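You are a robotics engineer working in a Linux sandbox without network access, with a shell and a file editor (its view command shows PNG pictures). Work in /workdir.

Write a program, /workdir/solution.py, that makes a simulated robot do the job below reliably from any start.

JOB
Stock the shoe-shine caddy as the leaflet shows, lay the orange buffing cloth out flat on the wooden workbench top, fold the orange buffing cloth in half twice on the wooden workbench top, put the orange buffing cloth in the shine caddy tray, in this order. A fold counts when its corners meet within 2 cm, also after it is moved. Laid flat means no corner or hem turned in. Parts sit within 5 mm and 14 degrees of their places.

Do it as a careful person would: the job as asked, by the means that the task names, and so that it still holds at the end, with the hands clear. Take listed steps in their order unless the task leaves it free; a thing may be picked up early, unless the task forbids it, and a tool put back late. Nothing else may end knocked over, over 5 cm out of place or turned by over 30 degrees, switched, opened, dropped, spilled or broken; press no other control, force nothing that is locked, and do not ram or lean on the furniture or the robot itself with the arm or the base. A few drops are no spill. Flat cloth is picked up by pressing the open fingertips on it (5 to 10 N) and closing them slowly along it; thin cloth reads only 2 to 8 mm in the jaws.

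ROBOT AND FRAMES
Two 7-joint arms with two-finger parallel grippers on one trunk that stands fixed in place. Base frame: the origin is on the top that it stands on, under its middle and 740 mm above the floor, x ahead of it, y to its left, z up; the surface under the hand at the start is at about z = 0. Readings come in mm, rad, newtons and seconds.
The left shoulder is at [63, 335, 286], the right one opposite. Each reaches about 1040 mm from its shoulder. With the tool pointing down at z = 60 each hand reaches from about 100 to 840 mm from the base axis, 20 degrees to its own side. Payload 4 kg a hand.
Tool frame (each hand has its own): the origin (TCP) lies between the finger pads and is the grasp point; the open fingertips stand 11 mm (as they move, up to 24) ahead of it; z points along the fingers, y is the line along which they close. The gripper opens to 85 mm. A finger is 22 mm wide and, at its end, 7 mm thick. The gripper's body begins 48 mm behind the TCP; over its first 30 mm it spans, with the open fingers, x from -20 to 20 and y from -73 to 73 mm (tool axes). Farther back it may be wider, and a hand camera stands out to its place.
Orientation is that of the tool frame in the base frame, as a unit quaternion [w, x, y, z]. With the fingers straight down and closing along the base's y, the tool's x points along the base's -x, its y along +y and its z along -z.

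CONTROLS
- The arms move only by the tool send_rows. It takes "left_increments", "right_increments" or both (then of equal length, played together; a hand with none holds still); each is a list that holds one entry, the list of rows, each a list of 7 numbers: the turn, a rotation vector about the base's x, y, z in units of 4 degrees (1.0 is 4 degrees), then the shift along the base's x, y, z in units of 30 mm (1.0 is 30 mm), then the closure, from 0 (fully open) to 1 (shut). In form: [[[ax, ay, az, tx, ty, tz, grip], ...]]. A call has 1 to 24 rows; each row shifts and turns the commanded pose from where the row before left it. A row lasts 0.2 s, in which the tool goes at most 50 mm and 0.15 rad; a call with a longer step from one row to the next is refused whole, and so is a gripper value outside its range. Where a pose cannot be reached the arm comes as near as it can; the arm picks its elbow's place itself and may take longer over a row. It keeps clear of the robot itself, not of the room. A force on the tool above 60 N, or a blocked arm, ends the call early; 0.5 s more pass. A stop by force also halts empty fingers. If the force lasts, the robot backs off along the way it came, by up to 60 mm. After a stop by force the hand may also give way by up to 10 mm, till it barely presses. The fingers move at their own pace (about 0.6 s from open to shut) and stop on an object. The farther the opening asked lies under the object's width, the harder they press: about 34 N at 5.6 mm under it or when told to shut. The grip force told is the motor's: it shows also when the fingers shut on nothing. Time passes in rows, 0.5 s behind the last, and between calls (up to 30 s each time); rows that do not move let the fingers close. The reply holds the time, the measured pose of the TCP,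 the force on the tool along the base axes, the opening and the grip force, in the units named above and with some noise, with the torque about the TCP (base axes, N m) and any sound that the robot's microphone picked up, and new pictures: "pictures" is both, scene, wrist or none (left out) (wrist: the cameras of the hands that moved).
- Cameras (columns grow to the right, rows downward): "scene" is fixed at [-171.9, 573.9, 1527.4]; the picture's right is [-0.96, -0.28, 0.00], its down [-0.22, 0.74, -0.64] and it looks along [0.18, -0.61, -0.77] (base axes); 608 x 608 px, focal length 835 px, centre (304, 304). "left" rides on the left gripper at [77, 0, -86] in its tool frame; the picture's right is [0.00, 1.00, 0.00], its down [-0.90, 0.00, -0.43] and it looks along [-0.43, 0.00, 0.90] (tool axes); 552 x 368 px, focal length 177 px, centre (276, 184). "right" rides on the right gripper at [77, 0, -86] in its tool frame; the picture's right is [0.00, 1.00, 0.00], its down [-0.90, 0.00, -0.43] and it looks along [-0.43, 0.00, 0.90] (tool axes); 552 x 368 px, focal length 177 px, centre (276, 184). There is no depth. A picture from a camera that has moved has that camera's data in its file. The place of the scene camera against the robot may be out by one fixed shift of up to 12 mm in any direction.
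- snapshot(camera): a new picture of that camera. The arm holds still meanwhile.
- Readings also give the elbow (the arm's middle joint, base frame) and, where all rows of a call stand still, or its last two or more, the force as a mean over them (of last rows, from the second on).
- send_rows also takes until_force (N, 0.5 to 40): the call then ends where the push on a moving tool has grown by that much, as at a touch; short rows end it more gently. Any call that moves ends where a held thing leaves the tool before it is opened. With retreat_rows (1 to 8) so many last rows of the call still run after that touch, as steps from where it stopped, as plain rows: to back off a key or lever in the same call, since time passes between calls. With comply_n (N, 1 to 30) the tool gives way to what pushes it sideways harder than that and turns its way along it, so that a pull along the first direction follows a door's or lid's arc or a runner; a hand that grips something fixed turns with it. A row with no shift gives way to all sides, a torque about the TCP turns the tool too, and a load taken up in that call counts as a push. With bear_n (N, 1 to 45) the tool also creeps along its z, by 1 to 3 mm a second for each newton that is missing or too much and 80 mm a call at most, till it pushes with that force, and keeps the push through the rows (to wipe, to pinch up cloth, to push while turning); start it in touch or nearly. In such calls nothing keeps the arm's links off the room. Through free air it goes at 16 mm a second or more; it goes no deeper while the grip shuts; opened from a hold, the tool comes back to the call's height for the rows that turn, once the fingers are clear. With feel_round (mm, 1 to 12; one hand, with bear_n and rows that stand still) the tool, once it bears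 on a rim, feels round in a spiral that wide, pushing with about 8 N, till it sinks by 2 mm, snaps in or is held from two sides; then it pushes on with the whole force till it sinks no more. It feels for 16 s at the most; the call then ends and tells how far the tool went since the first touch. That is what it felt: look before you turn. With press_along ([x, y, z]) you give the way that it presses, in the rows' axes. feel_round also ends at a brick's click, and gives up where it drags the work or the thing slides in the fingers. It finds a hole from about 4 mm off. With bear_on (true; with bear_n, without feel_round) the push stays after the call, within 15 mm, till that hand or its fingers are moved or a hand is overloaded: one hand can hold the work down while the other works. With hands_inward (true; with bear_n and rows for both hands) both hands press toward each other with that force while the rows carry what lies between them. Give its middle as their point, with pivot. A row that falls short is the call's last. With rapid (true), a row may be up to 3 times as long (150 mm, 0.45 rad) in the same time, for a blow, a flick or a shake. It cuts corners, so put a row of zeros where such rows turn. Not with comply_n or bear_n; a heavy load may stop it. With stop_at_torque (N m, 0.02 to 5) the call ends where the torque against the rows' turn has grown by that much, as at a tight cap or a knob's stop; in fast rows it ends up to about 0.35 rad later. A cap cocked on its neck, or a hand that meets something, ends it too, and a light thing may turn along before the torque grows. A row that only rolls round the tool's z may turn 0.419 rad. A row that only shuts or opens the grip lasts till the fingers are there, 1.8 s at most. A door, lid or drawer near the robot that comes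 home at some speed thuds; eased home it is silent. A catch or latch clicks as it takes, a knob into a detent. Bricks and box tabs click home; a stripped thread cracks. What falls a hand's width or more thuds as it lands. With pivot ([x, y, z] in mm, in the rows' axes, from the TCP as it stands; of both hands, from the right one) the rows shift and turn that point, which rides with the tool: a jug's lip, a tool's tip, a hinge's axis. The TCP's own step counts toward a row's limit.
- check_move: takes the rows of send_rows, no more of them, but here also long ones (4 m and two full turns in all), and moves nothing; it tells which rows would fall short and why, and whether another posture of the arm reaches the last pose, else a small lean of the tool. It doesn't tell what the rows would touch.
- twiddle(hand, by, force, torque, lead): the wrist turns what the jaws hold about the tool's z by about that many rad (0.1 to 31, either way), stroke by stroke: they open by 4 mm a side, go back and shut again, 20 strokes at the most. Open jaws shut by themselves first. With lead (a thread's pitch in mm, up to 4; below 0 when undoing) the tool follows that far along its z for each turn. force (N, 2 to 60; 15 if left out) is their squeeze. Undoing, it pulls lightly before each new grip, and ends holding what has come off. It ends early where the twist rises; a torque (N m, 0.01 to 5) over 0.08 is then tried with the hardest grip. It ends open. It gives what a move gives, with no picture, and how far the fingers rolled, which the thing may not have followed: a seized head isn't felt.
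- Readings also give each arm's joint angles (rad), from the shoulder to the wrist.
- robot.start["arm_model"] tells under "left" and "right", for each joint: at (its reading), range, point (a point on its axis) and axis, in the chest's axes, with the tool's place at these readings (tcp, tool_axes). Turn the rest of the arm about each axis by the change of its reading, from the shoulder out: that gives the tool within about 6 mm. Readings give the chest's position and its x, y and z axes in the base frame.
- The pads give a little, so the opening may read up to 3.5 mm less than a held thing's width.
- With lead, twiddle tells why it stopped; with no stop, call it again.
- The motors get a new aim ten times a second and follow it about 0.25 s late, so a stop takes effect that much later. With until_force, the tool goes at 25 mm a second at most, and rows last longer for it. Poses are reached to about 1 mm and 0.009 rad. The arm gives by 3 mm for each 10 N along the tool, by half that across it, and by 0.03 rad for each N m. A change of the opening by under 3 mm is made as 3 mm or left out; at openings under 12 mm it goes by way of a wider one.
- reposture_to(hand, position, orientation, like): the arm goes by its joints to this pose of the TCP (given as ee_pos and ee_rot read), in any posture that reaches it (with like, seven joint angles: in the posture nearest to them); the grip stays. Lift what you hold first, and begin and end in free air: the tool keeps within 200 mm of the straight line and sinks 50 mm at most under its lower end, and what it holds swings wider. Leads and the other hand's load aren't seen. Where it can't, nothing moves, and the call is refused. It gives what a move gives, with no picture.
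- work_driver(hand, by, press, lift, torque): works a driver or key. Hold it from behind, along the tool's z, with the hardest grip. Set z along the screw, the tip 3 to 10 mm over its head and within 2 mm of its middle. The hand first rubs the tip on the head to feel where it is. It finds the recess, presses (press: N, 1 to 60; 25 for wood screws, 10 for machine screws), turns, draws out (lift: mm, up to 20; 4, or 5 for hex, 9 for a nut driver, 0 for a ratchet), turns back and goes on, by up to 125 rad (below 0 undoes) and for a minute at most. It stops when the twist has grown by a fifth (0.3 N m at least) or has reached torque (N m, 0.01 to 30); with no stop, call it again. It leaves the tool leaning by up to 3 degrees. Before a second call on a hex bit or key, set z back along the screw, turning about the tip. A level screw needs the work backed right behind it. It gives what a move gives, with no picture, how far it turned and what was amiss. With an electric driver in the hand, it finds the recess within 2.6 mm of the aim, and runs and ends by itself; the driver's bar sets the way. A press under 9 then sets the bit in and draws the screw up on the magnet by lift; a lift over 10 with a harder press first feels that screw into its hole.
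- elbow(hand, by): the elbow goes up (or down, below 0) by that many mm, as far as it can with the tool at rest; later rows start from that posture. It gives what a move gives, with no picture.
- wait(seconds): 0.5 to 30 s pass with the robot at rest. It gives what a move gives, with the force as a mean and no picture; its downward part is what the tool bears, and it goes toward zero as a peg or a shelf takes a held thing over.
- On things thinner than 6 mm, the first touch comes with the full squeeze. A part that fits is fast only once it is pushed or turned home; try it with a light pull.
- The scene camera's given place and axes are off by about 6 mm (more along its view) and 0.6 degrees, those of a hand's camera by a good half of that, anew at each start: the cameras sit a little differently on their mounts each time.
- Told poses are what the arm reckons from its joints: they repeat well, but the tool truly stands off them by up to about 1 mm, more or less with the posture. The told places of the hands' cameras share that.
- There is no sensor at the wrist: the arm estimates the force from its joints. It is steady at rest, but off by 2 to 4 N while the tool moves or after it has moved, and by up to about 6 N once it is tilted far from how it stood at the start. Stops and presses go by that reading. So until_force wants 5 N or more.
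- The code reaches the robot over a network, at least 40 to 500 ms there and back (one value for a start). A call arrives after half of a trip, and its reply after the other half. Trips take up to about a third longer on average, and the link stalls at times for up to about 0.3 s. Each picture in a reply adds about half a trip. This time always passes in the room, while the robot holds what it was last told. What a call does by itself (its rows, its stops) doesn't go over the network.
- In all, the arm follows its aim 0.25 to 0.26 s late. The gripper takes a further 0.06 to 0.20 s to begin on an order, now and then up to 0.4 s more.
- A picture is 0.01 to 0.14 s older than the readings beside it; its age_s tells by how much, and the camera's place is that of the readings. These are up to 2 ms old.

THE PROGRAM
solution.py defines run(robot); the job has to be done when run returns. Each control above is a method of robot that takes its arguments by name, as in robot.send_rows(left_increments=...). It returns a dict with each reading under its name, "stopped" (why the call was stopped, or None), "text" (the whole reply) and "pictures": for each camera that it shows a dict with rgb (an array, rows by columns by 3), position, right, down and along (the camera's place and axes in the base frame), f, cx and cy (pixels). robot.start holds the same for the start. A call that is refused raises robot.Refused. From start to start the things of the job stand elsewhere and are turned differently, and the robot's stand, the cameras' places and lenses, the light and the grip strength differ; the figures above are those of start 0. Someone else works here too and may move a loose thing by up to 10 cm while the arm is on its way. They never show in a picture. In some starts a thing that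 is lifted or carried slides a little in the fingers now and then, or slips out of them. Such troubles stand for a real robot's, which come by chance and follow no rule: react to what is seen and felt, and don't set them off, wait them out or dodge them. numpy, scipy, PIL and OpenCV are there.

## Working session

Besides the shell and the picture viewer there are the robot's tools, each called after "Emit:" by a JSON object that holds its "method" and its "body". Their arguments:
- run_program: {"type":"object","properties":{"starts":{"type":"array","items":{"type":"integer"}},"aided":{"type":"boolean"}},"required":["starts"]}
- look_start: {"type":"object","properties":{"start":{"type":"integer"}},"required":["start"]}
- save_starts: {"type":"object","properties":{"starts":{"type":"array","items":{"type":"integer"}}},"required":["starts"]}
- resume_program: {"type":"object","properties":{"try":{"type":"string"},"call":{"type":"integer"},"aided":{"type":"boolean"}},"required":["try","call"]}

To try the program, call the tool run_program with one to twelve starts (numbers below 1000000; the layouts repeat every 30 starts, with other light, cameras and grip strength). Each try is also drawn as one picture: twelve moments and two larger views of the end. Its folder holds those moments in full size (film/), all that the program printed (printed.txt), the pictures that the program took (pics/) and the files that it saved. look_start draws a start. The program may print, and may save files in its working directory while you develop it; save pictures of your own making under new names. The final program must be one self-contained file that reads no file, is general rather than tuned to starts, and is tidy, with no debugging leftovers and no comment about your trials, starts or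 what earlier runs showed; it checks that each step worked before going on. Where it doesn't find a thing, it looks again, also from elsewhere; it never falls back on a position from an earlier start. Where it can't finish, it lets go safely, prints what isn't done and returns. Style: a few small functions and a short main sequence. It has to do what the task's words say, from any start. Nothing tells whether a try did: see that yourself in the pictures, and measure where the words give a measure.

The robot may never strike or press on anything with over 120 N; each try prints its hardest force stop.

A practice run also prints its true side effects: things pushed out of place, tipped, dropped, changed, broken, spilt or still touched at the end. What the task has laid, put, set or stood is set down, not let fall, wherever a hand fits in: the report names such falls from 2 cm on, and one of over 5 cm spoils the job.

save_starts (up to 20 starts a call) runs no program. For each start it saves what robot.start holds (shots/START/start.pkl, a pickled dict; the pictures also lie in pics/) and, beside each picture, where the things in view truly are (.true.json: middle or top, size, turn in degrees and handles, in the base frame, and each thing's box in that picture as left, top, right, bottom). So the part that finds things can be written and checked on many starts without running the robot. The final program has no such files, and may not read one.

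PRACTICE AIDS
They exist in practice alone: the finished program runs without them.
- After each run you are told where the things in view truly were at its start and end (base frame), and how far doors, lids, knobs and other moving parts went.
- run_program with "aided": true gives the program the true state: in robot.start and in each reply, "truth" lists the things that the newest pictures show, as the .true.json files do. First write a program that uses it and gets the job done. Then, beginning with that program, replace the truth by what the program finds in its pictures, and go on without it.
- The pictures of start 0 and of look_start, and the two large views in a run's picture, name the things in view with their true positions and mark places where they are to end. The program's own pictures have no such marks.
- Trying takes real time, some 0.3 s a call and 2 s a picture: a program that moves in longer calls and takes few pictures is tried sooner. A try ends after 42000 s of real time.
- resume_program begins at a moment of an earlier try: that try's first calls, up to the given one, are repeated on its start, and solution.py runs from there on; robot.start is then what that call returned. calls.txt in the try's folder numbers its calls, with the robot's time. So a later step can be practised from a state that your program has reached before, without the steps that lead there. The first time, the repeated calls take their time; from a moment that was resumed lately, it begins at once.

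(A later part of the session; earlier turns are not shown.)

```bash
cd /workdir; cat dev/p3_find.py
```

```text
# ---------------------------------------------------------------- the bench, the caddy and the leaflet

ANY = (-9, 9)
COLOURS = {  # ranges of the four tones, counted from those of the bench's wood
    'wood': [(-0.07, 0.08), (-0.1, 0.13), ANY, ANY],
    'brown': [(-0.08, 0.22), ANY, ANY, (0.08, 9)],
    'orange': [(0.14, 9), (-0.17, 9), ANY, ANY],
    'red': [(0.28, 9), (-9, -0.1), ANY, ANY],
    'black': [(-9, -0.04), ANY, (-9, -0.45), ANY],
    'grey': [(-9, -0.13), (-9, -0.18), ANY, ANY],
    'white': [(-0.3, -0.11), (-0.45, -0.21), (-0.3, 9), ANY],
    'blue': [(-9, -0.3), (-9, -0.45), (-9, -0.35), ANY],
}
WELLS = np.array([[-74, -110.4, 18.7], [-10.5, -110.4, 18.7], [44, -110.4, 18.7], [87, -110.4, 18.7]])
WELL_RADII, BLOCK_TOP, RIM = (27.9, 27.9, 18.9, 10.9), 28.0, 44.0
LEAFLET = np.array([[-210, -96, 0], [210, -96, 0], [210, 57, 265], [-210, 57, 265]])


class Plan:
    """The bench seen from above, as a grid."""

    def __init__(self, cell, corner, size):
        self.cell, self.corner = cell, np.array(corner[:2], float)
        rows, columns = np.mgrid[:int(size[1] / cell), :int(size[0] / cell)]
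        self.points = self.place(np.stack([columns, rows], -1))

    def place(self, pixels):
        xy = self.corner + np.asarray(pixels, float) * self.cell
        return np.concatenate([xy, np.full_like(xy[..., :1], 3.0)], -1)

    def at(self, grid, points):
        return sample(grid.astype(np.float32), (points[..., :2] - self.corner) / self.cell)


PLAN = Plan(2.0, (-150, -1150), (1000, 1650))


def wood_tone(views):
    pixels = np.concatenate([view.tones[view.free > 0] for view in views])
    red, yellow = pixels[:, 0], pixels[:, 1]
    return np.median(pixels[(red > 0.1) & (red < 0.4) & (yellow > 0.28) & (yellow > 1.35 * red)], axis=0)


def coloured(view, wood, *names):
    """For each pixel, from 0 to 1, how well it has one of these colours."""
    tone, ranges = view.tones - wood, np.array([COLOURS[name] for name in names], np.float32)
    inside = np.max([np.minimum(tone - bounds[:, 0], bounds[:, 1] - tone).min(-1) for bounds in ranges], axis=0)
    return np.clip(0.5 + inside / 0.06, 0, 1) * view.free


def pooled(views, images, points, least=1):
    """The images' mean value at each point, over the views that see it."""
    return sum(view.at(image, points) for view, image in zip(views, images)) / np.maximum(
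        sum(view.at(view.free, points) for view in views), least)


def largest_patch(mask):
    labels, count = ndimage.label(mask)
    return labels == 1 + np.bincount(labels.ravel())[1:].argmax() if count else mask


def caddy_edges():
    rims = [circle(at_height(well, BLOCK_TOP), radius, int(radius) + 10) for well, radius in zip(WELLS, WELL_RADII)]
    walls = [line([-105, -146, BLOCK_TOP], [105, -146, BLOCK_TOP], 20), line([-100, 146, RIM], [100, 146, RIM], 12)]
    walls += [line([-100, v, RIM], [100, v, RIM], 16) for v in (-74.7, -67.7)]
    walls += [line([u, -62, RIM], [u, 135, RIM], 14) for u in (-112, -105, 105, 112)]
    walls += [line([u, -140, BLOCK_TOP], [u, -80, BLOCK_TOP], 8) for u in (-112, 112)]
    return np.concatenate(rims + walls + [circle(well, 19.8, 30) for well in WELLS[:2]])


def finger_edges(view):
    y, z = view.gap / 2, tip_ahead(view.gap)
    ends = [((11, y + 1, z), (11, y + 6, z), 8), ((9, y, z), (-9, y, z), 12), ((-11, y, z - 2), (-11, y, z - 33), 20),
            ((11, y + 7, z - 1), (11, y + 7, z - 6), 5)]
    edges = [line(np.multiply(a, [1, side, 1]), np.multiply(b, [1, side, 1]), count) for a, b, count in ends for side in (-1, 1)]
    return placed(np.concatenate(edges), view.rot, view.pos)


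def fit_frame(frame, edges, views, spread, reaches, shown=lambda view, points: True):
    """Shifts and turns a thing on the bench till its edges fit the views."""
    def outline(x):
        moved = Frame(*x)
        return [view.drawn(placed(edges, moved.axes, moved.origin), mask) for view, mask in zip(views, masks)]

    masks = [shown(view, frame.world(edges[:, 0])) for view in views]
    x, quality = fit_edges(outline, [*frame.origin[:2], frame.yaw], [spread, spread, spread / 150],
                           [view.edges for view in views], reaches)
    return Frame(*x), quality


def find_caddy(views, wood):
    brown = pooled(views, [coloured(view, wood, 'brown') for view in views], PLAN.points + UP * 30)
    patch = largest_patch(cv2.blur((cv2.blur(brown, (9, 9)) > 0.5).astype(np.float32), (25, 25)) > 0.55)
    if not 0.6 < patch.sum() * PLAN.cell ** 2 / (224 * 292) < 1.5:
        return None
    a, b, c, _ = cv2.boxPoints(cv2.minAreaRect(PLAN.points[patch][:, :2].astype(np.float32)))
    yaw = bearing(min(a - b, c - b, key=np.linalg.norm))
    caddy, quality = max((fit_frame(Frame(*(a + c) / 2, yaw + flip), caddy_edges(), views, 10, (6, 5, 4, 3, 2, 2))
                          for flip in (0, np.pi)), key=lambda fit: fit[1])
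    return caddy if quality > 0.25 else None


def find_leaflet(views, wood):
    """Seeks the leaflet's foot, a white edge of its length with bare wood before and beside it."""
    white, bare = (pooled(views, [coloured(view, wood, name) for view in views], PLAN.points) for name in ('white', 'wood'))
    border = PLAN.points[::2, ::2][np.minimum(cv2.blur(white, (7, 7)), cv2.blur(bare, (7, 7)))[::2, ::2] > 0.25]
    if len(border) == 0:
        return None
    along = np.linspace(-200, 200, 15)
    inside = np.array([(x, 8, 0) for x in along])
    outside = np.array([(x, -10, 0) for x in along] + [(x, y, 0) for x in (-228, 228) for y in (-5, 0, 5, 10)])
    yaws = np.radians(np.arange(0, 360, 2))
    scores = np.array([PLAN.at(white, border[:, None] + inside @ axes.T).mean(1)
                       + PLAN.at(bare, border[:, None] + outside @ axes.T).mean(1) for axes in turn(times(yaws, UP))])
    k, cell = np.unravel_index(scores.argmax(), scores.shape)
    rough = Frame(*(border[cell] + 96 * heading(yaws[k] + np.pi / 2))[:2], yaws[k])
    edges = np.concatenate([line(LEAFLET[k - 1], LEAFLET[k], 30) for k in range(4)])
    return fit_frame(rough, edges, views, 10, (8, 8, 6, 6, 4, 3, 2, 2))[0] if scores.max() > 1.3 else None


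def calibrate(views, caddy):
    """Finds the camera's true mount from the open fingers and from the caddy as seen from several sides."""
    first, edges = views[0], caddy_edges()
    fingers = finger_edges(first)
    lit = edge_image(np.max([view.picture['rgb'] for view in views], axis=0))

    def fingers_drawn(x):
        first.remount(np.r_[x, 0, 0, 0][:6])
        return [(first.drawn(fingers)[0], np.ones(len(fingers)))]

    def all_drawn(x):
        for view in views:
            view.remount(x[:6])
        moved = Frame(*x[6:])
        return [view.drawn(placed(edges, moved.axes, moved.origin)) for view in views] + fingers_drawn(x[:6])

    shifted = max((fit_edges(fingers_drawn, guess, [5, 5, 5], [lit], (6, 4, 3, 2, 2))
                   for guess in product((-4, 4), (-4, 4), (0,))), key=lambda fit: fit[1])[0]
    x, quality = fit_edges(all_drawn, [*shifted, 0, 0, 0, *caddy.origin[:2], caddy.yaw], [3, 3, 3, 0.008, 0.008, 0.008, 6, 6, 0.03],
                           [view.edges for view in views] + [lit], (7, 5, 4, 3, 3, 2, 2, 1.5))
    all_drawn(x)
    return x[:6], Frame(*x[6:]), quality


class Heap:
    """Something soft that lies on the bench, known by the cells that it covers."""

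    def __init__(self, cells):
        self.away = ndimage.distance_transform_edt(~cells).astype(np.float32) * PLAN.cell if cells.any() else cells + 999.0

    def distance(self, points):
        return np.maximum(999 - PLAN.at(999 - self.away, points) - 18 * (points[..., 2] < 40), points[..., 2] - 150)


class Bench:
    """What stands on the bench, as solids to keep clear of and as a map of the free wood."""

    def __init__(self, hands, views, wood, caddy, leaflet):
        def box(u, v, top):
            return Solid(caddy.world([np.mean(u), np.mean(v), 0]), [np.ptp(u) / 2, np.ptp(v) / 2, top], caddy.axes)

        bare = np.max([view.at(coloured(view, wood, 'wood'), PLAN.points) for view in views], axis=0) > 0.6
        bare = largest_patch(ndimage.binary_opening(bare, iterations=4))
        top = cv2.fillConvexPoly(np.zeros(bare.shape, np.uint8), cv2.convexHull(cv2.findNonZero(bare.astype(np.uint8))), 1) > 0
        blue = pooled(views, [coloured(view, wood, 'blue') for view in views], PLAN.points) > 0.3
        (_, near, _), (end, wall, _) = np.percentile(caddy.local(PLAN.points[bare]), [0.05, 99.95], axis=0)
        self.wood, self.caddy, self.top = wood, caddy, top
        self.fixed = robot_solids(hands) + [
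            Heap(largest_patch(ndimage.binary_opening(blue & top & ~bare, iterations=3))),
            box((-2000, 2000), (wall, 2000), 2000), box((min(end, 530) + 20, 2000), (-2000, 2000), 2000),
            box((-2000, 2000), (-2000, near - 230), 2000), box((-120, 230), (-155, 155), 12), box((-112, 112), (-146, -70), BLOCK_TOP),
            box((-112, 112), (-74.7, -67.7), RIM), box((-112, 112), (139, 146), RIM),
            box((-112, -105), (-74, 146), RIM), box((105, 112), (-74, 146), RIM)]
        self.middle = (hands[0].shoulder + hands[1].shoulder) * [0.5, 0.5, 0] + [170, -40, 0]
        self.furnish(leaflet, [])

    def furnish(self, leaflet, parts):
        self.leaflet, self.parts = leaflet, parts
        plate = Solid(leaflet.world(LEAFLET.mean(0)), [210, 3, 153], leaflet.axes @ turn([-np.pi / 6, 0, 0]))
        self.standing = self.fixed + [plate]
        self.solids = self.standing + [part.solid() for part in parts]
        filled = [Solid(leaflet.origin, [210, 96, 10], leaflet.axes)] + self.solids
        free = self.top & (np.min([solid.distance(PLAN.points) for solid in filled], axis=0) > 0)
        self.clear = (ndimage.distance_transform_edt(free) - ndimage.distance_transform_edt(~free)).astype(np.float32) * PLAN.cell


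# ---------------------------------------------------------------- the parts

class Kind:
    """A part that is round about its axis.

    Its profile and the rings that show on it are (height, radius) pairs; so is its mark, a patch of these colours.
    A flat part is known by the light ring printed on its lid, a long one by its outline.
    """

    def __init__(self, name, well, profile, rings, mark, colours, grip):
        self.name, self.well, self.rings, self.mark, self.colours, self.grip = name, well, rings, mark, colours, grip
        self.heights, self.radii = np.array(profile, float).T
        self.length, self.width = self.heights[-1], 2 * self.radii.max()
        self.flat = self.length < self.width

    def radius(self, height):
        return np.interp(height, self.heights, self.radii, -1, -1)


TIN = [(0, 27), (24, 27)], [(24, 21.6)], (24, 25)
KINDS = [
    Kind('black tin', WELLS[0], *TIN, ('black', 'grey'), 17),
    Kind('tan tin', WELLS[1], *TIN, ('orange',), 17),
    Kind('bottle', WELLS[2], [(0, 18), (46, 18), (53.9, 13), (54, 13), (71, 13)], [(0, 18), (54, 13), (71, 13)],
         (65, 13), ('red',), 36),
    Kind('dauber', WELLS[3], [(0, 10), (38, 8.3), (55, 9.5), (62, 14), (69, 14), (70, 12.5), (86, 13.5)], [(0, 10), (70, 13), (86, 13.3)],
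         (80, 13), ('black',), 65),
]


class Part:
    """A part where it is: the middle of its foot, and its axis."""

    def __init__(self, kind, foot, axis):
        self.kind, self.foot, self.axis = kind, np.array(foot, float), unit(axis)
        across = unit(np.cross(UP if abs(self.axis[2]) < 0.8 else [0, 1, 0], self.axis))
        self.axes = np.array([across, np.cross(self.axis, across), self.axis]).T

    def at(self, height):
        return self.foot + times(height, self.axis)

    def placed(self, pos, rot):
        return Part(self.kind, pos + rot @ self.foot, rot @ self.axis)

    def solid(self):
        return Solid(self.at(self.kind.length / 2), [self.kind.width / 2, 0, self.kind.length / 2], self.axes)

    def hides(self, points, eye):
        steps = points[:, None] + np.array([1.5, 3, 6, 10, 15, 22, 30, 40, 55, 70])[:, None] * unit(eye - points)[:, None]
        x, y, height = np.moveaxis((steps - self.foot) @ self.axes, -1, 0)
        return (np.hypot(x, y) < self.kind.radius(height) - 0.3).any(1)

    def edges(self, eye):
        """The rings and the two sides that make up the part's outline as seen from the eye."""
        kind, (x, y, _) = self.kind, (eye - self.foot) @ self.axes
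        edges = [circle(UP * height, radius, 3 * int(radius)) for height, radius in kind.rings]
        heights = np.arange(2, kind.length - 1, 2.5)
        for side in () if kind.flat else (-1, 1):
            out = heading(np.arctan2(y, x) + side * arccos(kind.radius(heights) / np.hypot(x, y)))
            below, above = (times(kind.radius(heights + step), out) + times(heights + step, UP) for step in (-0.5, 0.5))
            edges.append(np.stack([(below + above) / 2, unit(above - below)], 1))
        return placed(np.concatenate(edges), self.axes, self.foot)


def in_caddy(caddy, points):
    return (abs(caddy.local(points)[..., :2]) < [112, 146]).all(-1)


def fit_part(part, views, caddy, spread, reaches, axes=np.eye(3)):
    """Shifts and turns a part, by about the spread along and about the axes, till it fits the views."""
    def moved(x, points, ways):
        rot = turn(axes @ x[3:])
        return (points - middle) @ rot.T + middle + axes @ x[:3], ways @ rot.T

    def outline(x):
        return [view.drawn(np.stack(moved(x, edges[:, 0], edges[:, 1]), 1), shown) for view, edges, shown in models]

    for some in (reaches[:-2], reaches[-2:]):
        middle, models = part.at(part.kind.length / 2), []
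        for view in views:
            edges = part.edges(view.eye)
            sunk = in_caddy(caddy, edges[:, 0]) & (edges[:, 0, 2] < BLOCK_TOP + 1)
            models.append((view, edges, ~part.hides(edges[:, 0], view.eye) & ~sunk))
        x, quality = fit_edges(outline, np.zeros(6), spread, [view.lines if part.kind.flat else view.edges for view in views], some)
        part = Part(part.kind, *moved(x, part.foot, part.axis))
    return part, quality


def marks_of(kind, views, bench, near):
    """The likeliest places of a part's mark: a round patch of its colour at the same place in all views.

    The wells, whose floors are coloured too, are searched only from near by.
    """
    middle, reach = (np.mean([view.pos for view in views], axis=0), 390) if near is None else (near, 150)
    plan, (height, radius) = Plan(3.0, np.subtract(middle, reach), (2 * reach, 2 * reach)), kind.mark
    images = [coloured(view, bench.wood, *kind.colours) for view in views]
    for view, image in zip(views, images):
        if ((bench.leaflet.world(LEAFLET) - view.eye) @ view.axes[2]).min() > 0:
            cv2.fillConvexPoly(image, view.project(bench.leaflet.world(LEAFLET)).round().astype(np.int32), 0)
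    distance = np.hypot(*np.mgrid[-16:17, -16:17]) * plan.cell
    disc, ring = distance < radius, abs(distance - radius - 10) < 5
    kernel = (disc / disc.sum() - ring / ring.sum()).astype(np.float32)
    inside, levels = in_caddy(bench.caddy, plan.points), np.arange(18, height + 32, 6)
    open_to = (PLAN.at(bench.top, plan.points) > 0.5) & ~(inside & (bench.caddy.local(plan.points)[..., 1] < -65) & (near is None))
    scores = np.array([cv2.filter2D(pooled(views, images, plan.points + UP * (z - 3), 2), -1, kernel)
                       * open_to * ~(inside & (z < 36)) for z in levels])
    peaks = np.argwhere((scores == ndimage.maximum_filter(scores, (len(levels) * 2, 9, 9))) & (scores > 0.15))
    peaks = sorted(peaks, key=lambda peak: -scores[tuple(peak)])[:4]
    return [(at_height(plan.points[row, column], levels[level]), scores[level, row, column]) for level, row, column in peaks]


def find_part(kind, views, bench, others, near=None):
    """Tries each likely mark with the part standing and lying, and keeps what fits best in outline and colour."""
    height, found = kind.mark[0], []
    for mark, score in marks_of(kind, views, bench, near):
        if any(other.solid().distance(mark) < 6 for other in others):
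            continue
        around = heading(np.arange(16) * np.pi / 8)
        axes = [UP, *unit(UP + 0.35 * around[::3])] if kind.flat else around if mark[2] < 55 else [UP]
        rough = [fit_part(Part(kind, mark - height * axis, axis), views, bench.caddy, [3, 3, 5, 0.1, 0.1, 0.1], (4, 4, 3, 2))
                 for axis in axes]
        for part, _ in sorted(rough, key=lambda fit: -fit[1])[:3]:
            part, quality = fit_part(part, views, bench.caddy, [4, 4, 5, 0.25, 0.25, 0.25], (4, 3, 2, 2, 1.5))
            found.append((quality * score ** 0.5, part))
    merit, part = max(found, key=lambda fit: fit[0], default=(0, None))
    return part if merit > 0.15 else None
```

```bash
cd /workdir; cat dev/p4_stock.py; cat dev/x_spy.py dev/x_stock.py dev/x_run.py dev/x_truth.py
```

```text
# ---------------------------------------------------------------- stocking the caddy

SLAB = Solid([0, 0, -500], [3000, 3000, 500])
SHY = 2.5  # a part is planned to stand so far over what it is set on
SPINS = np.radians(np.arange(0, 360, 10))


def survey(hands):
    """Looks the bench over, finds what stands on it and calibrates the right hand's camera."""
    hand, solids, views = hands[1], robot_solids(hands), []
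    move({hand: hand.eased(at_height(hand.pos, 400), hand.rot, solids)[:2] for hand in hands})
    stand_by(hands[0])
    for x, y, yaw in ((300, -620, 1.6), (300, -250, 3.1), (230, -100, 3.1), (480, -420, 2.4), (150, -700, 2.2), (330, 0, 3.8)):
        views.append(look_from(hand, np.array([x, y, 430.0]), yaw, solids, high=True))
        wood = wood_tone(views)
        caddy, leaflet = (find(views, wood) if len(views) > 2 else None for find in (find_caddy, find_leaflet))
        if caddy and leaflet:
            break
    else:
        raise Unfinished('the caddy and the leaflet are not both to be seen')
    solids = Bench(hands, views, wood, caddy, leaflet).solids
    near = [look_from(hand, caddy.world(place), caddy.yaw + turned, solids, high=turned > 4)
            for place, turned in (((30, -70, 190), 4.5), ((60, -110, 160), 3.1), ((20, -130, 180), 1.8), ((170, -20, 260), 3.1))]
    hand.mount, caddy, quality = calibrate(near, caddy)
    if quality < 0.3:
        raise Unfinished('the wells of the caddy are not to be made out')
    for view in views:
        view.remount(hand.mount)
    return Bench(hands, views, wood, caddy, find_leaflet(views, wood) or leaflet)


def find_parts(hand, bench, place):
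    """Looks over the bench round a place in the caddy's frame, and notes the parts that are seen."""
    views = [look_from(hand, bench.caddy.world(np.add(place, [0, v, 320])), bench.caddy.yaw + np.pi + turned, bench.solids, v > 0)
             for v, turned in ((70, -0.3), (-100, 0.3))]
    found = []
    for kind in KINDS:
        part = find_part(kind, views, bench, found)
        found += [part] if part else []
    note('parts', found, views)
    bench.furnish(bench.leaflet, found + [part for part in bench.parts if part.kind not in [new.kind for new in found]])
    return found


def look_closely(hand, bench, part):
    """The part as it is seen from two sides close by, if it is still about there; and the two views."""
    middle, others = part.at(part.kind.mark[0]), [other for other in bench.parts if other is not part]
    outward = bearing(middle - hand.shoulder)
    views = [look_from(hand, at_height(middle, 165), outward + np.pi + turned, bench.solids, turned > 0) for turned in (1.2, -1.2)]
    part = find_part(part.kind, views, bench, others, middle)
    note('close', [part], views)
    bench.furnish(bench.leaflet, others + ([part] if part else []))
    return part, views


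def locate(hand, bench, kind):
    """Looks for a part where it was seen last, and then all round the caddy."""
    for place in (None, (190, 0, 0), (60, 20, 0), (330, 60, 0), (200, 200, 0), (-180, 120, 0)):
        for part in bench.parts if place is None else find_parts(hand, bench, place):
            if part.kind is kind:
                part, views = look_closely(hand, bench, part)
                if part:
                    return part, views
    raise Unfinished(f'the {kind.name} is not to be seen')


def seated(part, caddy):
    off = part.foot - caddy.world(part.kind.well)
    return np.hypot(*off[:2]) < 3.5 and abs(off[2]) < 5 and part.axis[2] > np.cos(0.17)


def grasp_on(part, spin, pitch, depth):
    """The pose that holds a part so far in from the fingertips, pitched against its axis and spun about it."""
    rot = part.axes @ pointing(spin, pitch)
    return part.at(part.kind.grip) - (tip_ahead(part.kind.width) - depth) * rot[..., 2], rot


def best_spins(hand, pos, rot, gaps, back, solids, least):
    """The indices and the merits of the best of these poses, which have to leave room also so far back."""
    room = np.min([hand.room(pos + share * back, rot, gap, solids) for gap in gaps for share in (0, 0.2, 1)], axis=0)
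    merit = 30 * np.log(np.clip(room, 0.1, 4 * least) / least) + np.minimum(hand.posture(pos, rot)[2], 25) - 30 * arccos(-rot[:, 2, 2])
    return [(k, merit[k]) for k in np.argsort(-merit) if room[k] > least][:8]


def transfers_for(hand, part, goal, solids):
    """The ways to take a part to its goal, best first, as (grasp, pose over the goal)."""
    kind, found = part.kind, []
    pitches = np.radians(range(-30, 31, 6) if kind.flat else range(-90, 91, 15))
    for pitch, depth in product(pitches, (7, 4.5, 2) if kind.flat else (16, 10, 5)):
        take, give = (grasp_on(place, SPINS, pitch, depth) for place in (part, goal))
        takes = best_spins(hand, *take, (kind.width, min(OPEN, kind.width + 28)), -70 * take[1][..., 2], solids, 2.5)
        gives = best_spins(hand, *give, (kind.width + 5,), 60 * UP, solids, 1.0) if takes else []
        twists = [hand.posture(*poses)[1][:, 6] for poses in (take, give)]
        found += [(a + b + 3 * min(depth, 12) - 15 * abs(pitch) - 8 * abs(twists[0][i] - twists[1][j]),
                   (SPINS[i], pitch, depth), (give[0][j], give[1][j])) for (i, a), (j, b) in product(takes, gives)]
    return [transfer[1:] for transfer in sorted(found, key=lambda transfer: -transfer[0])]


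def carry_way(hand, part, take, give, solids):
    """The lowest way on which the hand and the part in it clear everything, or None."""
    held = (part.at(np.linspace(12, part.kind.length - 12, 3)) - take[0]) @ take[1]
    for up in (45, 75, 110, 150, 200):
        way = [(at_height(pos, max(take[0][2], give[0][2]) + up), rot) for pos, rot in (take, give)]
        pos, rot = poses_along(hand, way)
        if min(hand.room(pos, rot, part.kind.width, solids).min(),
               clearance(held @ rot.transpose(0, 2, 1) + pos[:, None], part.kind.width / 2, solids).min()) > 8:
            return way + [(give[0] + 32 * UP, give[1])]
    return None


def reach_for(hand, part, goals, solids):
    """Takes the open hand before the part, so that the arm can bring it to one of the goals. Returns the plan."""
    for goal in goals:
        tried = 0
        for grasp, give in transfers_for(hand, part, goal, solids)[:60]:
            take = grasp_on(part, *grasp)
            way = tried < 4 and carry_way(hand, part, take, give, solids)
            if way:
                tried, hand.opening = tried + 1, min(OPEN, part.kind.width + 28)
                if (travel(hand, (take[0] - 70 * take[1][:, 2], take[1]), solids + [part.solid()], high=tried > 1)
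                        and can_move(*[{hand: pose} for pose in [take] + way + [give]])):
                    note('plan', grasp, take, give, way)
                    return grasp, way, goal
    return None


def pick_up(hand, bench, part, views, grasp):
    """Looks once more and takes the part. Returns it as it sits in the tool's frame, or None."""
    view, spread = hand.look(), [2, 2, 3, 0.08, 0.08, 0.08]
    alone, quality = fit_part(part, [view], bench.caddy, spread, (6, 4, 3, 2))
    seen = fit_part(part, views + [view], bench.caddy, spread, (5, 4, 3, 2, 2))[0]
    note('near', [alone, seen], [view], quality)
    if quality < 0.35:
        return None
    rot = turn(np.cross(part.axis, seen.axis)) @ hand.rot
    pos = seen.at(seen.kind.grip) - (tip_ahead(seen.kind.width) - grasp[2]) * rot[:, 2]
    if move({hand: (pos - 45 * rot[:, 2], rot)}, step=20) and move({hand: (pos, rot)}, step=5, until_force=10):
        grip([hand], 0)
        if abs(hand.gap - part.kind.width + 2) < 5:
            held = seen.placed(-hand.rot.T @ hand.pos, hand.rot.T)
            return Part(held.kind, held.foot * [1, 0, 1], held.axis * [1, 0, 1])
    return None


def seat(hand, bench, held, goal):
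    """Sees how the part sits in the fingers, and lowers it to its goal, feeling for the well if it meets the rim."""
    view, expected = hand.look(), held.placed(hand.pos, hand.rot)
    fits = [fit_part(Part(held.kind, expected.foot - slid * UP, expected.axis), [view], bench.caddy,
                     [3, 0.3, 3, 0.01, 0.08, 0.01], (9, 6, 4, 3, 2, 2), hand.rot) for slid in (0, 5, 10)]
    part, quality = max(fits, key=lambda fit: fit[1])
    note('held', [expected, part], [view], quality)
    part = part if quality > 0.3 else expected
    righted = turn(np.cross(part.axis, goal.axis))
    pos, rot = goal.foot - SHY * UP + righted @ (hand.pos - part.foot), righted @ hand.rot
    if not move({hand: (pos + 18 * UP, rot)}, step=10):
        return
    move({hand: (pos - UP, rot)}, step=2, until_force=6)
    note('down', hand.pos - pos)
    if hand.pos[2] > pos[2] + 6 and hand.gap > 10:
        grip([hand], 0, rows=2, bear_n=7, feel_round=4, press_along=[0, 0, -1])
        note('felt', hand.pos - pos)


def lay_bys(hand, bench, goal, solids):
    """Free places behind the caddy where a part can be put down and from which it can be taken to its goal."""
    kind, places = goal.kind, []
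    for (u, z), v in product(((172, 12), (300, 0)), (-100, 0, 100)):
        for axis in [UP] if kind.flat else heading(bench.caddy.yaw + np.radians([120, 180, 240])):
            middle = bench.caddy.world([u, v, z + SHY + min(kind.width, kind.length) / 2])
            place = Part(kind, middle - kind.length / 2 * axis, axis)
            if all(part.solid().distance(middle) > 65 for part in bench.parts):
                places.append((len(transfers_for(hand, place, goal, solids)), place))
    return [place for count, place in sorted(places, key=lambda place: -place[0])[:4] if count]


def stock(hand, bench, kind):
    """Puts a part in its well, by way of another place if need be, and goes on till it is seen to sit there."""
    well = Part(kind, bench.caddy.world(kind.well) + SHY * UP, UP)
    for _ in range(8):
        part, views = locate(hand, bench, kind)
        if seated(part, bench.caddy):
            return
        others = [other for other in bench.parts if other is not part]
        solids = [SLAB] + bench.standing + [other.solid() for other in others]
        plan = reach_for(hand, part, [well], solids) or reach_for(hand, part, lay_bys(hand, bench, well, solids), solids)
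        if not plan:
            raise Unfinished(f'the hand cannot get at the {kind.name}')
        grasp, way, goal = plan
        held = pick_up(hand, bench, part, views, grasp)
        if held and move(*[{hand: pose} for pose in way], step=25):
            seat(hand, bench, held, goal)
            bench.furnish(bench.leaflet, others + [goal])
        grip([hand], max(hand.opening, kind.width + 5), rows=3)
        shift([hand], 70 * UP, step=12)
    raise Unfinished(f'the {kind.name} does not sit in its well')


# ---- dev only: truth bookkeeping, logging
import pickle, sys
LOG = open('log.txt', 'w', buffering=1); CALLS = open('moves.txt', 'w', buffering=1); SPY = []; DATA = []
def log(*a): print(*a, file=LOG); print('#', *a, file=CALLS)
def r0(x): return np.round(np.asarray(x, float)).astype(int).tolist()
def r1(x): return np.round(np.asarray(x, float), 1).tolist()
class Spy:
    def __init__(s, robot):
        s.r = robot; s.start = robot.start; s.Refused = robot.Refused; s.T = {}; s.t = 0; s.n = 0; s.note(robot.start); SPY.append(s)
    def note(s, rep):
        for t in rep.get('truth') or []: s.T[t['name']] = t
        s.t = rep.get('time_s', s.t); s.last = rep
        for l in rep['text'].split('\n'):
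            if l and not l.startswith(('time_s', 'left_', 'right_', 'chest', 'taken', 'left joints', 'right joints')) and 'changed by as much' not in l and 'every row' not in l:
                log('  !', s.t, l.replace('out of reach, approached as far as the arm can', 'short')[:170])
        return rep
    def __getattr__(s, name):
        def call(**k):
            try: rep = s.note(getattr(s.r, name)(**k))
            except s.Refused as e: log('  ! refused', name, str(e)[:150]); raise
            s.n += 1; f = sys._getframe(1); who = []
            while f and len(who) < 2:
                if f.f_code.co_name not in ('send', 'move', 'grip', 'shift', '<listcomp>', '<genexpr>'): who.append(f.f_code.co_name)
                f = f.f_back
            hs = [h for h in ('left', 'right') if (h + '_increments' in k or k.get('hand') == h) and h + '_ee_pos' in rep]
            print(s.n, s.t, '<'.join(who), name[:4], {a: b for a, b in k.items() if np.isscalar(b) and a != 'hand'} or '', 'STOP' if rep.get('stopped') else '',
                  *[f"{h[0]}{r1(rep[h + '_ee_pos'])} F{r0(rep[h + '_contact_force'])} g{rep[h + '_finger_gap']} q{r1(rep[h + '_joint angles'])}" for h in hs], file=CALLS)
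            return rep
        return call
TRUE = dict(zip([k.name for k in KINDS], ('black polish tin', 'tan polish tin', 'leather cream bottle', 'polish dauber')))
def part_error(p):
    if p is None: return None
    t = SPY[0].T.get(TRUE[p.kind.name]); c = p.at(p.kind.length / 2); tilt = round(float(np.degrees(arccos(p.axis[2]))))
    return (p.kind.name[:3], r1(c - t['centre']), tilt, t['tilt']) if t else (p.kind.name[:3], r0(c), tilt)
def note_stock(tag, *a):
    spy = SPY[0]
    if tag in ('parts', 'close', 'near', 'held'):
        log(tag, round(spy.t), *[part_error(p) for p in a[0]], r1(np.multiply(a[2:], 100)) or '')
        DATA.append(dict(tag=tag, t=spy.t, parts=[p and (p.kind.name, p.foot, p.axis) for p in a[0]], T=dict(spy.T), views=[(v.picture, v.pos, v.rot, v.gap) for v in a[1]]))
    elif tag == 'plan': log(' plan', round(spy.t), r0(np.degrees(a[0][:2])), a[0][2], 'take z', r1(a[1][1][:, 2]), 'give z', r1(a[2][1][:, 2]), 'y', r1(a[2][1][:, 1]), 'high', r0(a[3][0][0][2]))
    else: log(' ', tag, round(spy.t), r1(a[0]))
note = note_stock
def run(robot):
    spy = Spy(robot); hands = [Hand(spy, s) for s in ('left', 'right')]; bench = None
    try:
        bench = survey(hands); T = spy.T
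        e = lambda F, t: (r1(F.origin[:2] - t['centre'][:2]), r1(np.degrees(wrapped(F.yaw - np.radians(t['yaw'])))))
        if T: log('survey', spy.t, e(bench.caddy, T['wooden shine caddy']), e(bench.leaflet, T['caddy leaflet']), r1(hands[1].mount[:3]))
        for kind in KINDS: stock(hands[1], bench, kind)
        log('done', spy.t)
    except Exception:
        import traceback; log(traceback.format_exc()[-500:])
    if bench: pickle.dump((DATA, hands[1].mount, bench.wood, [*bench.caddy.origin[:2], bench.caddy.yaw]), open('data.pkl', 'wb'))

SPY = []; NPIC = [0]
def spread_of(K): return round(max(np.linalg.norm(a - b) for a, b in combinations(K, 2)))
def note(tag, x, *more):
    spy = SPY[0]; c = spy.T['orange buffing cloth']; K = np.array(c['own_corners'], float)
    if isinstance(x, Carry):
        hs = list(x.poses); log(f'  {tag} t{spy.t:.0f}', ''.join(h.side[0] for h in hs), 'lane', r0(x.lane.origin[:2]), r0(np.degrees(x.lane.yaw)), 'm', round(x.merit), 'w', round(x.worth, 1), 'gaps', [h.gap for h in hs], r0(more))
        if tag == 'ridge': t = hs[0].pos + 24 * hs[0].rot[:, 2]; log('    true ends', r0((K - t) @ hs[0].rot[:, 1]), r0((K - t) @ hs[0].rot[:, 0]))
        return
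    NPIC[0] += 1; V = View(spy.last['pictures']['right']); ctr = x.middle; n = 260; k = 1.9 if x.share > 0.35 or tag == 'flat' else 1.0
    I, J = np.meshgrid(np.arange(n), np.arange(n)); X = np.stack([ctr[0] + (n / 2 - J) * k, ctr[1] + (n / 2 - I) * k, I * 0 + ctr[2]], -1)
    im = sample(V.rgb, V.project(X))[:, :, ::-1].copy(); px = lambda p: (int(round(n / 2 - (p[1] - ctr[1]) / k)), int(round(n / 2 - (p[0] - ctr[0]) / k)))
    for i, q in enumerate(K): cv2.circle(im, px(q), 2, (255, 0, 0), -1)
    for q in x.corners: cv2.circle(im, px(np.clip(q, -2e3, 2e3)), 2, (0, 255, 0), -1)
    cv2.imwrite(f'top_{NPIC[0]:02d}{tag}.png', im)
    t = f'{NPIC[0]} {tag} t{spy.t:.0f} share {x.share:.2f} sides {r0(x.sides)} blunt {x.blunt:.0f} rag {x.ragged:.0f} | open {c["lies_open"]} top {c["top_z"]:.0f}'
    if tag == 'flat': log(t, r0(np.linalg.norm(K - np.roll(K, -1, 0), axis=1)))
    else: L = more[0].local(K); o = np.lexsort([L[:, 2], L[:, 1] > L[:, 1].mean()] if tag == 'f1' else [L[:, 2]]); log(t, r0(L[o]), 'spread', spread_of(K) if tag != 'f1' else [spread_of(L[o[:2]]), spread_of(L[o[2:]])])
MOUNTS = np.array([[500.0, -375.0, -2.5618, 3.1487, 1.3952, -0.0026, 0.0025, 0.0002], [514.0, -210.0, -0.5669, -1.1378, -5.1645, -0.002, 0.0039, -0.0009], [442.0, -398.0, -2.4617, -2.4328, 7.0734, 0.0009, 0.0043, 0.0022], [523.0, -228.0, 1.4334, -3.5523, 7.8706, 0.0043, -0.0081, -0.0016], [441.0, -165.0, -2.1146, 0.699, 3.7179, 0.0038, 0.0041, -0.0034], [494.0, -370.0, -0.1262, 5.1644, -0.3252, -0.002, 0.0066, 0.0013], [458.0, -356.0, -2.4014, -1.5079, 3.5297, -0.004, 0.0019, 0.0012], [471.0, -348.0, -2.5033, -2.1078, 6.1002, 0.0045, -0.0057, -0.0017], [477.0, -379.0, 1.1752, -0.4203, 5.5184, -0.0007, -0.0042, 0.0006], [437.0, -163.0, 1.6253, -1.1228, 1.0466, -0.0028, 0.001, 0.0027], [452.0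, -405.0, -2.0665, -1.1799, -1.8109, -0.007, 0.0023, 0.0023], [430.0, -253.0, -1.2082, -0.4546, -0.3281, 0.0036, -0.0006, -0.0006]])
def begin(robot):
    spy = Spy(robot); SPY.append(spy); hands = [Hand(spy, s) for s in ('left', 'right')]
    move({h: h.eased(at_height(h.pos, 380), h.rot, robot_solids(hands))[:2] for h in hands})
    stand_by(hands[0]); hands[0].look(); r = hands[1]; swing(r, np.array([230, -100, 440.]), pointing(4.0)); V = r.look(); bench = TrueBench(spy, hands); del bench.solids[6]
    r.mount = MOUNTS[np.linalg.norm(MOUNTS[:, :2] - spy.T['caddy leaflet']['centre'][:2], axis=1).argmin(), 2:]
    C = bench.caddy; bench.solids += [Solid(C.world([55, 0, 6]), [175, 155, 6], C.axes), Solid(C.world([0, -107, 22]), [112, 39, 22], C.axes)] + [Solid(C.world([u, 36, 22]), [3.5, 110, 22], C.axes) for u in (-108.5, 108.5)] + [Solid(C.world([0, 142.5, 22]), [112, 3.5, 22], C.axes)]
    top = PLAN.draw(V); red = redness(top); bench.wood = np.median(red[(bench.clear > 10) & (top.sum(-1) > 0) & (red > 0.08)])
    return spy, hands, bench
def tray_look(hands, bench):
    r = hands[1]; T = bench.caddy.world([0, 36, 18]); swing(r, *r.eased(T + [30, -30, 300], pointing(2.2), bench.solids)[:2]); r.look()
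    s = Sheet(bench.caddy.world([[x, y, 20] for x, y in [(-99, -63), (99, -63), (99, 135), (-99, 135)]])); note('f3', s, bench.caddy)
def run(robot):
    spy, hands, bench = begin(robot)
    try:
        sheet = flatten(hands, bench, find_cloth(hands, bench, bench.middle))
        lane = fold_once(hands, bench, sheet); sheet = find_cloth(hands, bench, lane.world([-70, 0, 0])); note('f1', sheet, lane)
        lane = fold_again(hands, bench, sheet, lane.axes[:, 0]); sheet = find_cloth(hands, bench, lane.world([-60, 0, 0])); note('f2', sheet, lane)
        put_in_tray(hands, bench, sheet, lane.axes[:, 0]); tray_look(hands, bench)
    except Exception:
        import traceback; log(traceback.format_exc()[-400:])


# ---- dev only: truth bookkeeping, logging
LOG = open('log.txt', 'w', buffering=1); CALLS = open('moves.txt', 'w', buffering=1)
def log(*a): print(*a, file=LOG); print('#', *a, file=CALLS)
class Spy:
    def __init__(s, robot):
        s.r = robot; s.start = robot.start; s.Refused = robot.Refused; s.T = {}; s.t = 0; s.n = 0; s.note(robot.start)
    def note(s, rep):
        for t in rep.get('truth') or []: s.T[t['name']] = t
        s.t = rep.get('time_s', s.t); s.last = rep
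        for l in rep['text'].split('\n'):
            if l and not l.startswith(('time_s', 'left_', 'right_', 'chest', 'taken', 'left joints', 'right joints')) and 'changed by as much' not in l and 'every row' not in l:
                log('  !', s.t, l.replace('out of reach, approached as far as the arm can', 'short')[:150])
        return rep
    def __getattr__(s, name):
        def call(**k):
            import sys
            try: rep = s.note(getattr(s.r, name)(**k))
            except s.Refused as e: log('  ! refused', name, str(e)[:150]); raise
            s.n += 1; f = sys._getframe(1); who = []
            while f and len(who) < 2:
                if f.f_code.co_name not in ('send', 'move', 'grip', 'shift', '<listcomp>', '<genexpr>'): who.append(f.f_code.co_name)
                f = f.f_back
            hs = [h for h in ('left', 'right') if (h + '_increments' in k or k.get('hand') == h) and h + '_ee_pos' in rep]
            print(s.n, s.t, '<'.join(who), name[:4], {a: b for a, b in k.items() if np.isscalar(b) and a != 'hand'} or '', 'STOP' if rep.get('stopped') else '',
                  *[f"{h[0]}{np.round(rep[h + '_ee_pos'], 1).tolist()} F{r0(rep[h + '_contact_force'])} g{rep[h + '_finger_gap']}" for h in hs], file=CALLS)
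            return rep
        return call

class TrueShirt:
    def __init__(s, t):
        m = np.zeros(PLAN.points.shape[:2], np.uint8); P = np.array(t['corners'] + t['own_corners'] + [t['neck']])[:, :2]
        cv2.fillPoly(m, [cv2.convexHull(((P - PLAN.corner) / 2).astype(np.int32))], 1); s.d = (ndimage.distance_transform_edt(m == 0) * 2).astype('f4')
    def distance(s, p): return np.maximum(999 - PLAN.at(999 - s.d, p) - np.where(p[..., 2] < 40, 18, 0), p[..., 2] - 150)

def r0(x): return np.round(np.asarray(x, float)).astype(int).tolist()

class TrueBench:
    def __init__(s, spy, hands):
        T = spy.T; L = T['caddy leaflet']; F = Frame(*L['centre'][:2], np.radians(L['yaw']))
        W = T['wooden workbench top']; B = Frame(*W['top'][:2], np.radians(W['yaw']))
        C = Frame(145, -535, -np.pi / 2) if W['yaw'] < -60 else Frame(410, -558, -np.pi / 4); s.caddy = C
        s.solids = robot_solids(hands) + [Solid(F.world([0, -20, 132]), [210, 3, 153], F.axes @ turn([-0.524, 0, 0])), Solid(C.world([55, 0, 22]), [175, 155, 22], C.axes),
            TrueShirt(T['blue work t-shirt']), Solid(C.world([65, -110, 50]), [40, 20, 55], C.axes)]
        flat = s.solids + [Solid(F.world([0, 0, 0]), [210, 96, 10], F.axes)]
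        s.clear = np.minimum(np.min([o.distance(PLAN.points) for o in flat], 0), -Solid(B.origin, [725, 395, 900], B.axes).distance(PLAN.points))
        s.clear = ndimage.distance_transform_edt(s.clear > 0) * 2 - ndimage.distance_transform_edt(s.clear <= 0) * 2
        s.middle = np.array([230, -40, 0.])

def _dev_look(spy, hands, bench, tag, at, marks=()):
    l, r = hands
    stand_by(r); swing(l, *l.eased(at_height(at, 420), pointing(1.6), bench.solids)[:2]); grip([l], OPEN)
    V = l.look(); ring = cloth_outline(V, bench); c = spy.T['orange buffing cloth']; K = np.array(c['own_corners'])
    log(tag, 't', spy.t, 'own', r0(K), 'open', c['lies_open'], 'top', c['top_z'], 'area', round(area_of(ring) / 280 ** 2, 2))
    return V, ring, K

def dev_draw(V, tag, K, tips=(), chosen=(), centre=None):
    c = K.mean(0) if centre is None else centre
    I, J = np.meshgrid(np.arange(400), np.arange(400)); X = np.stack([c[0] + (200 - J) * 1.2, c[1] + (200 - I) * 1.2, I * 0 + 3], -1)
    im = sample(V.rgb, V.project(X))[:, :, ::-1].copy(); px = lambda p: (int(round(200 - (p[1] - c[1]) / 1.2)), int(round(200 - (p[0] - c[0]) / 1.2)))
    for i, k in enumerate(K): cv2.circle(im, px(k), 2, (255, 0, 0), -1); cv2.putText(im, str(i), px(k), 0, .45, (255, 0, 0), 1)
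    for p, a, q in tips: cv2.line(im, px(p), px(p + 26 * heading(a)), (0, 255, 0), 1); cv2.putText(im, '%.1f' % q, px(p - 22 * heading(a) + [0, 10, 0]), 0, .35, (0, 0, 0), 1)
    for p, a, q in chosen: cv2.circle(im, px(p + 26 * heading(a)), 6, (255, 255, 255), 1)
    cv2.imwrite(f'top_{tag}.png', im)
```

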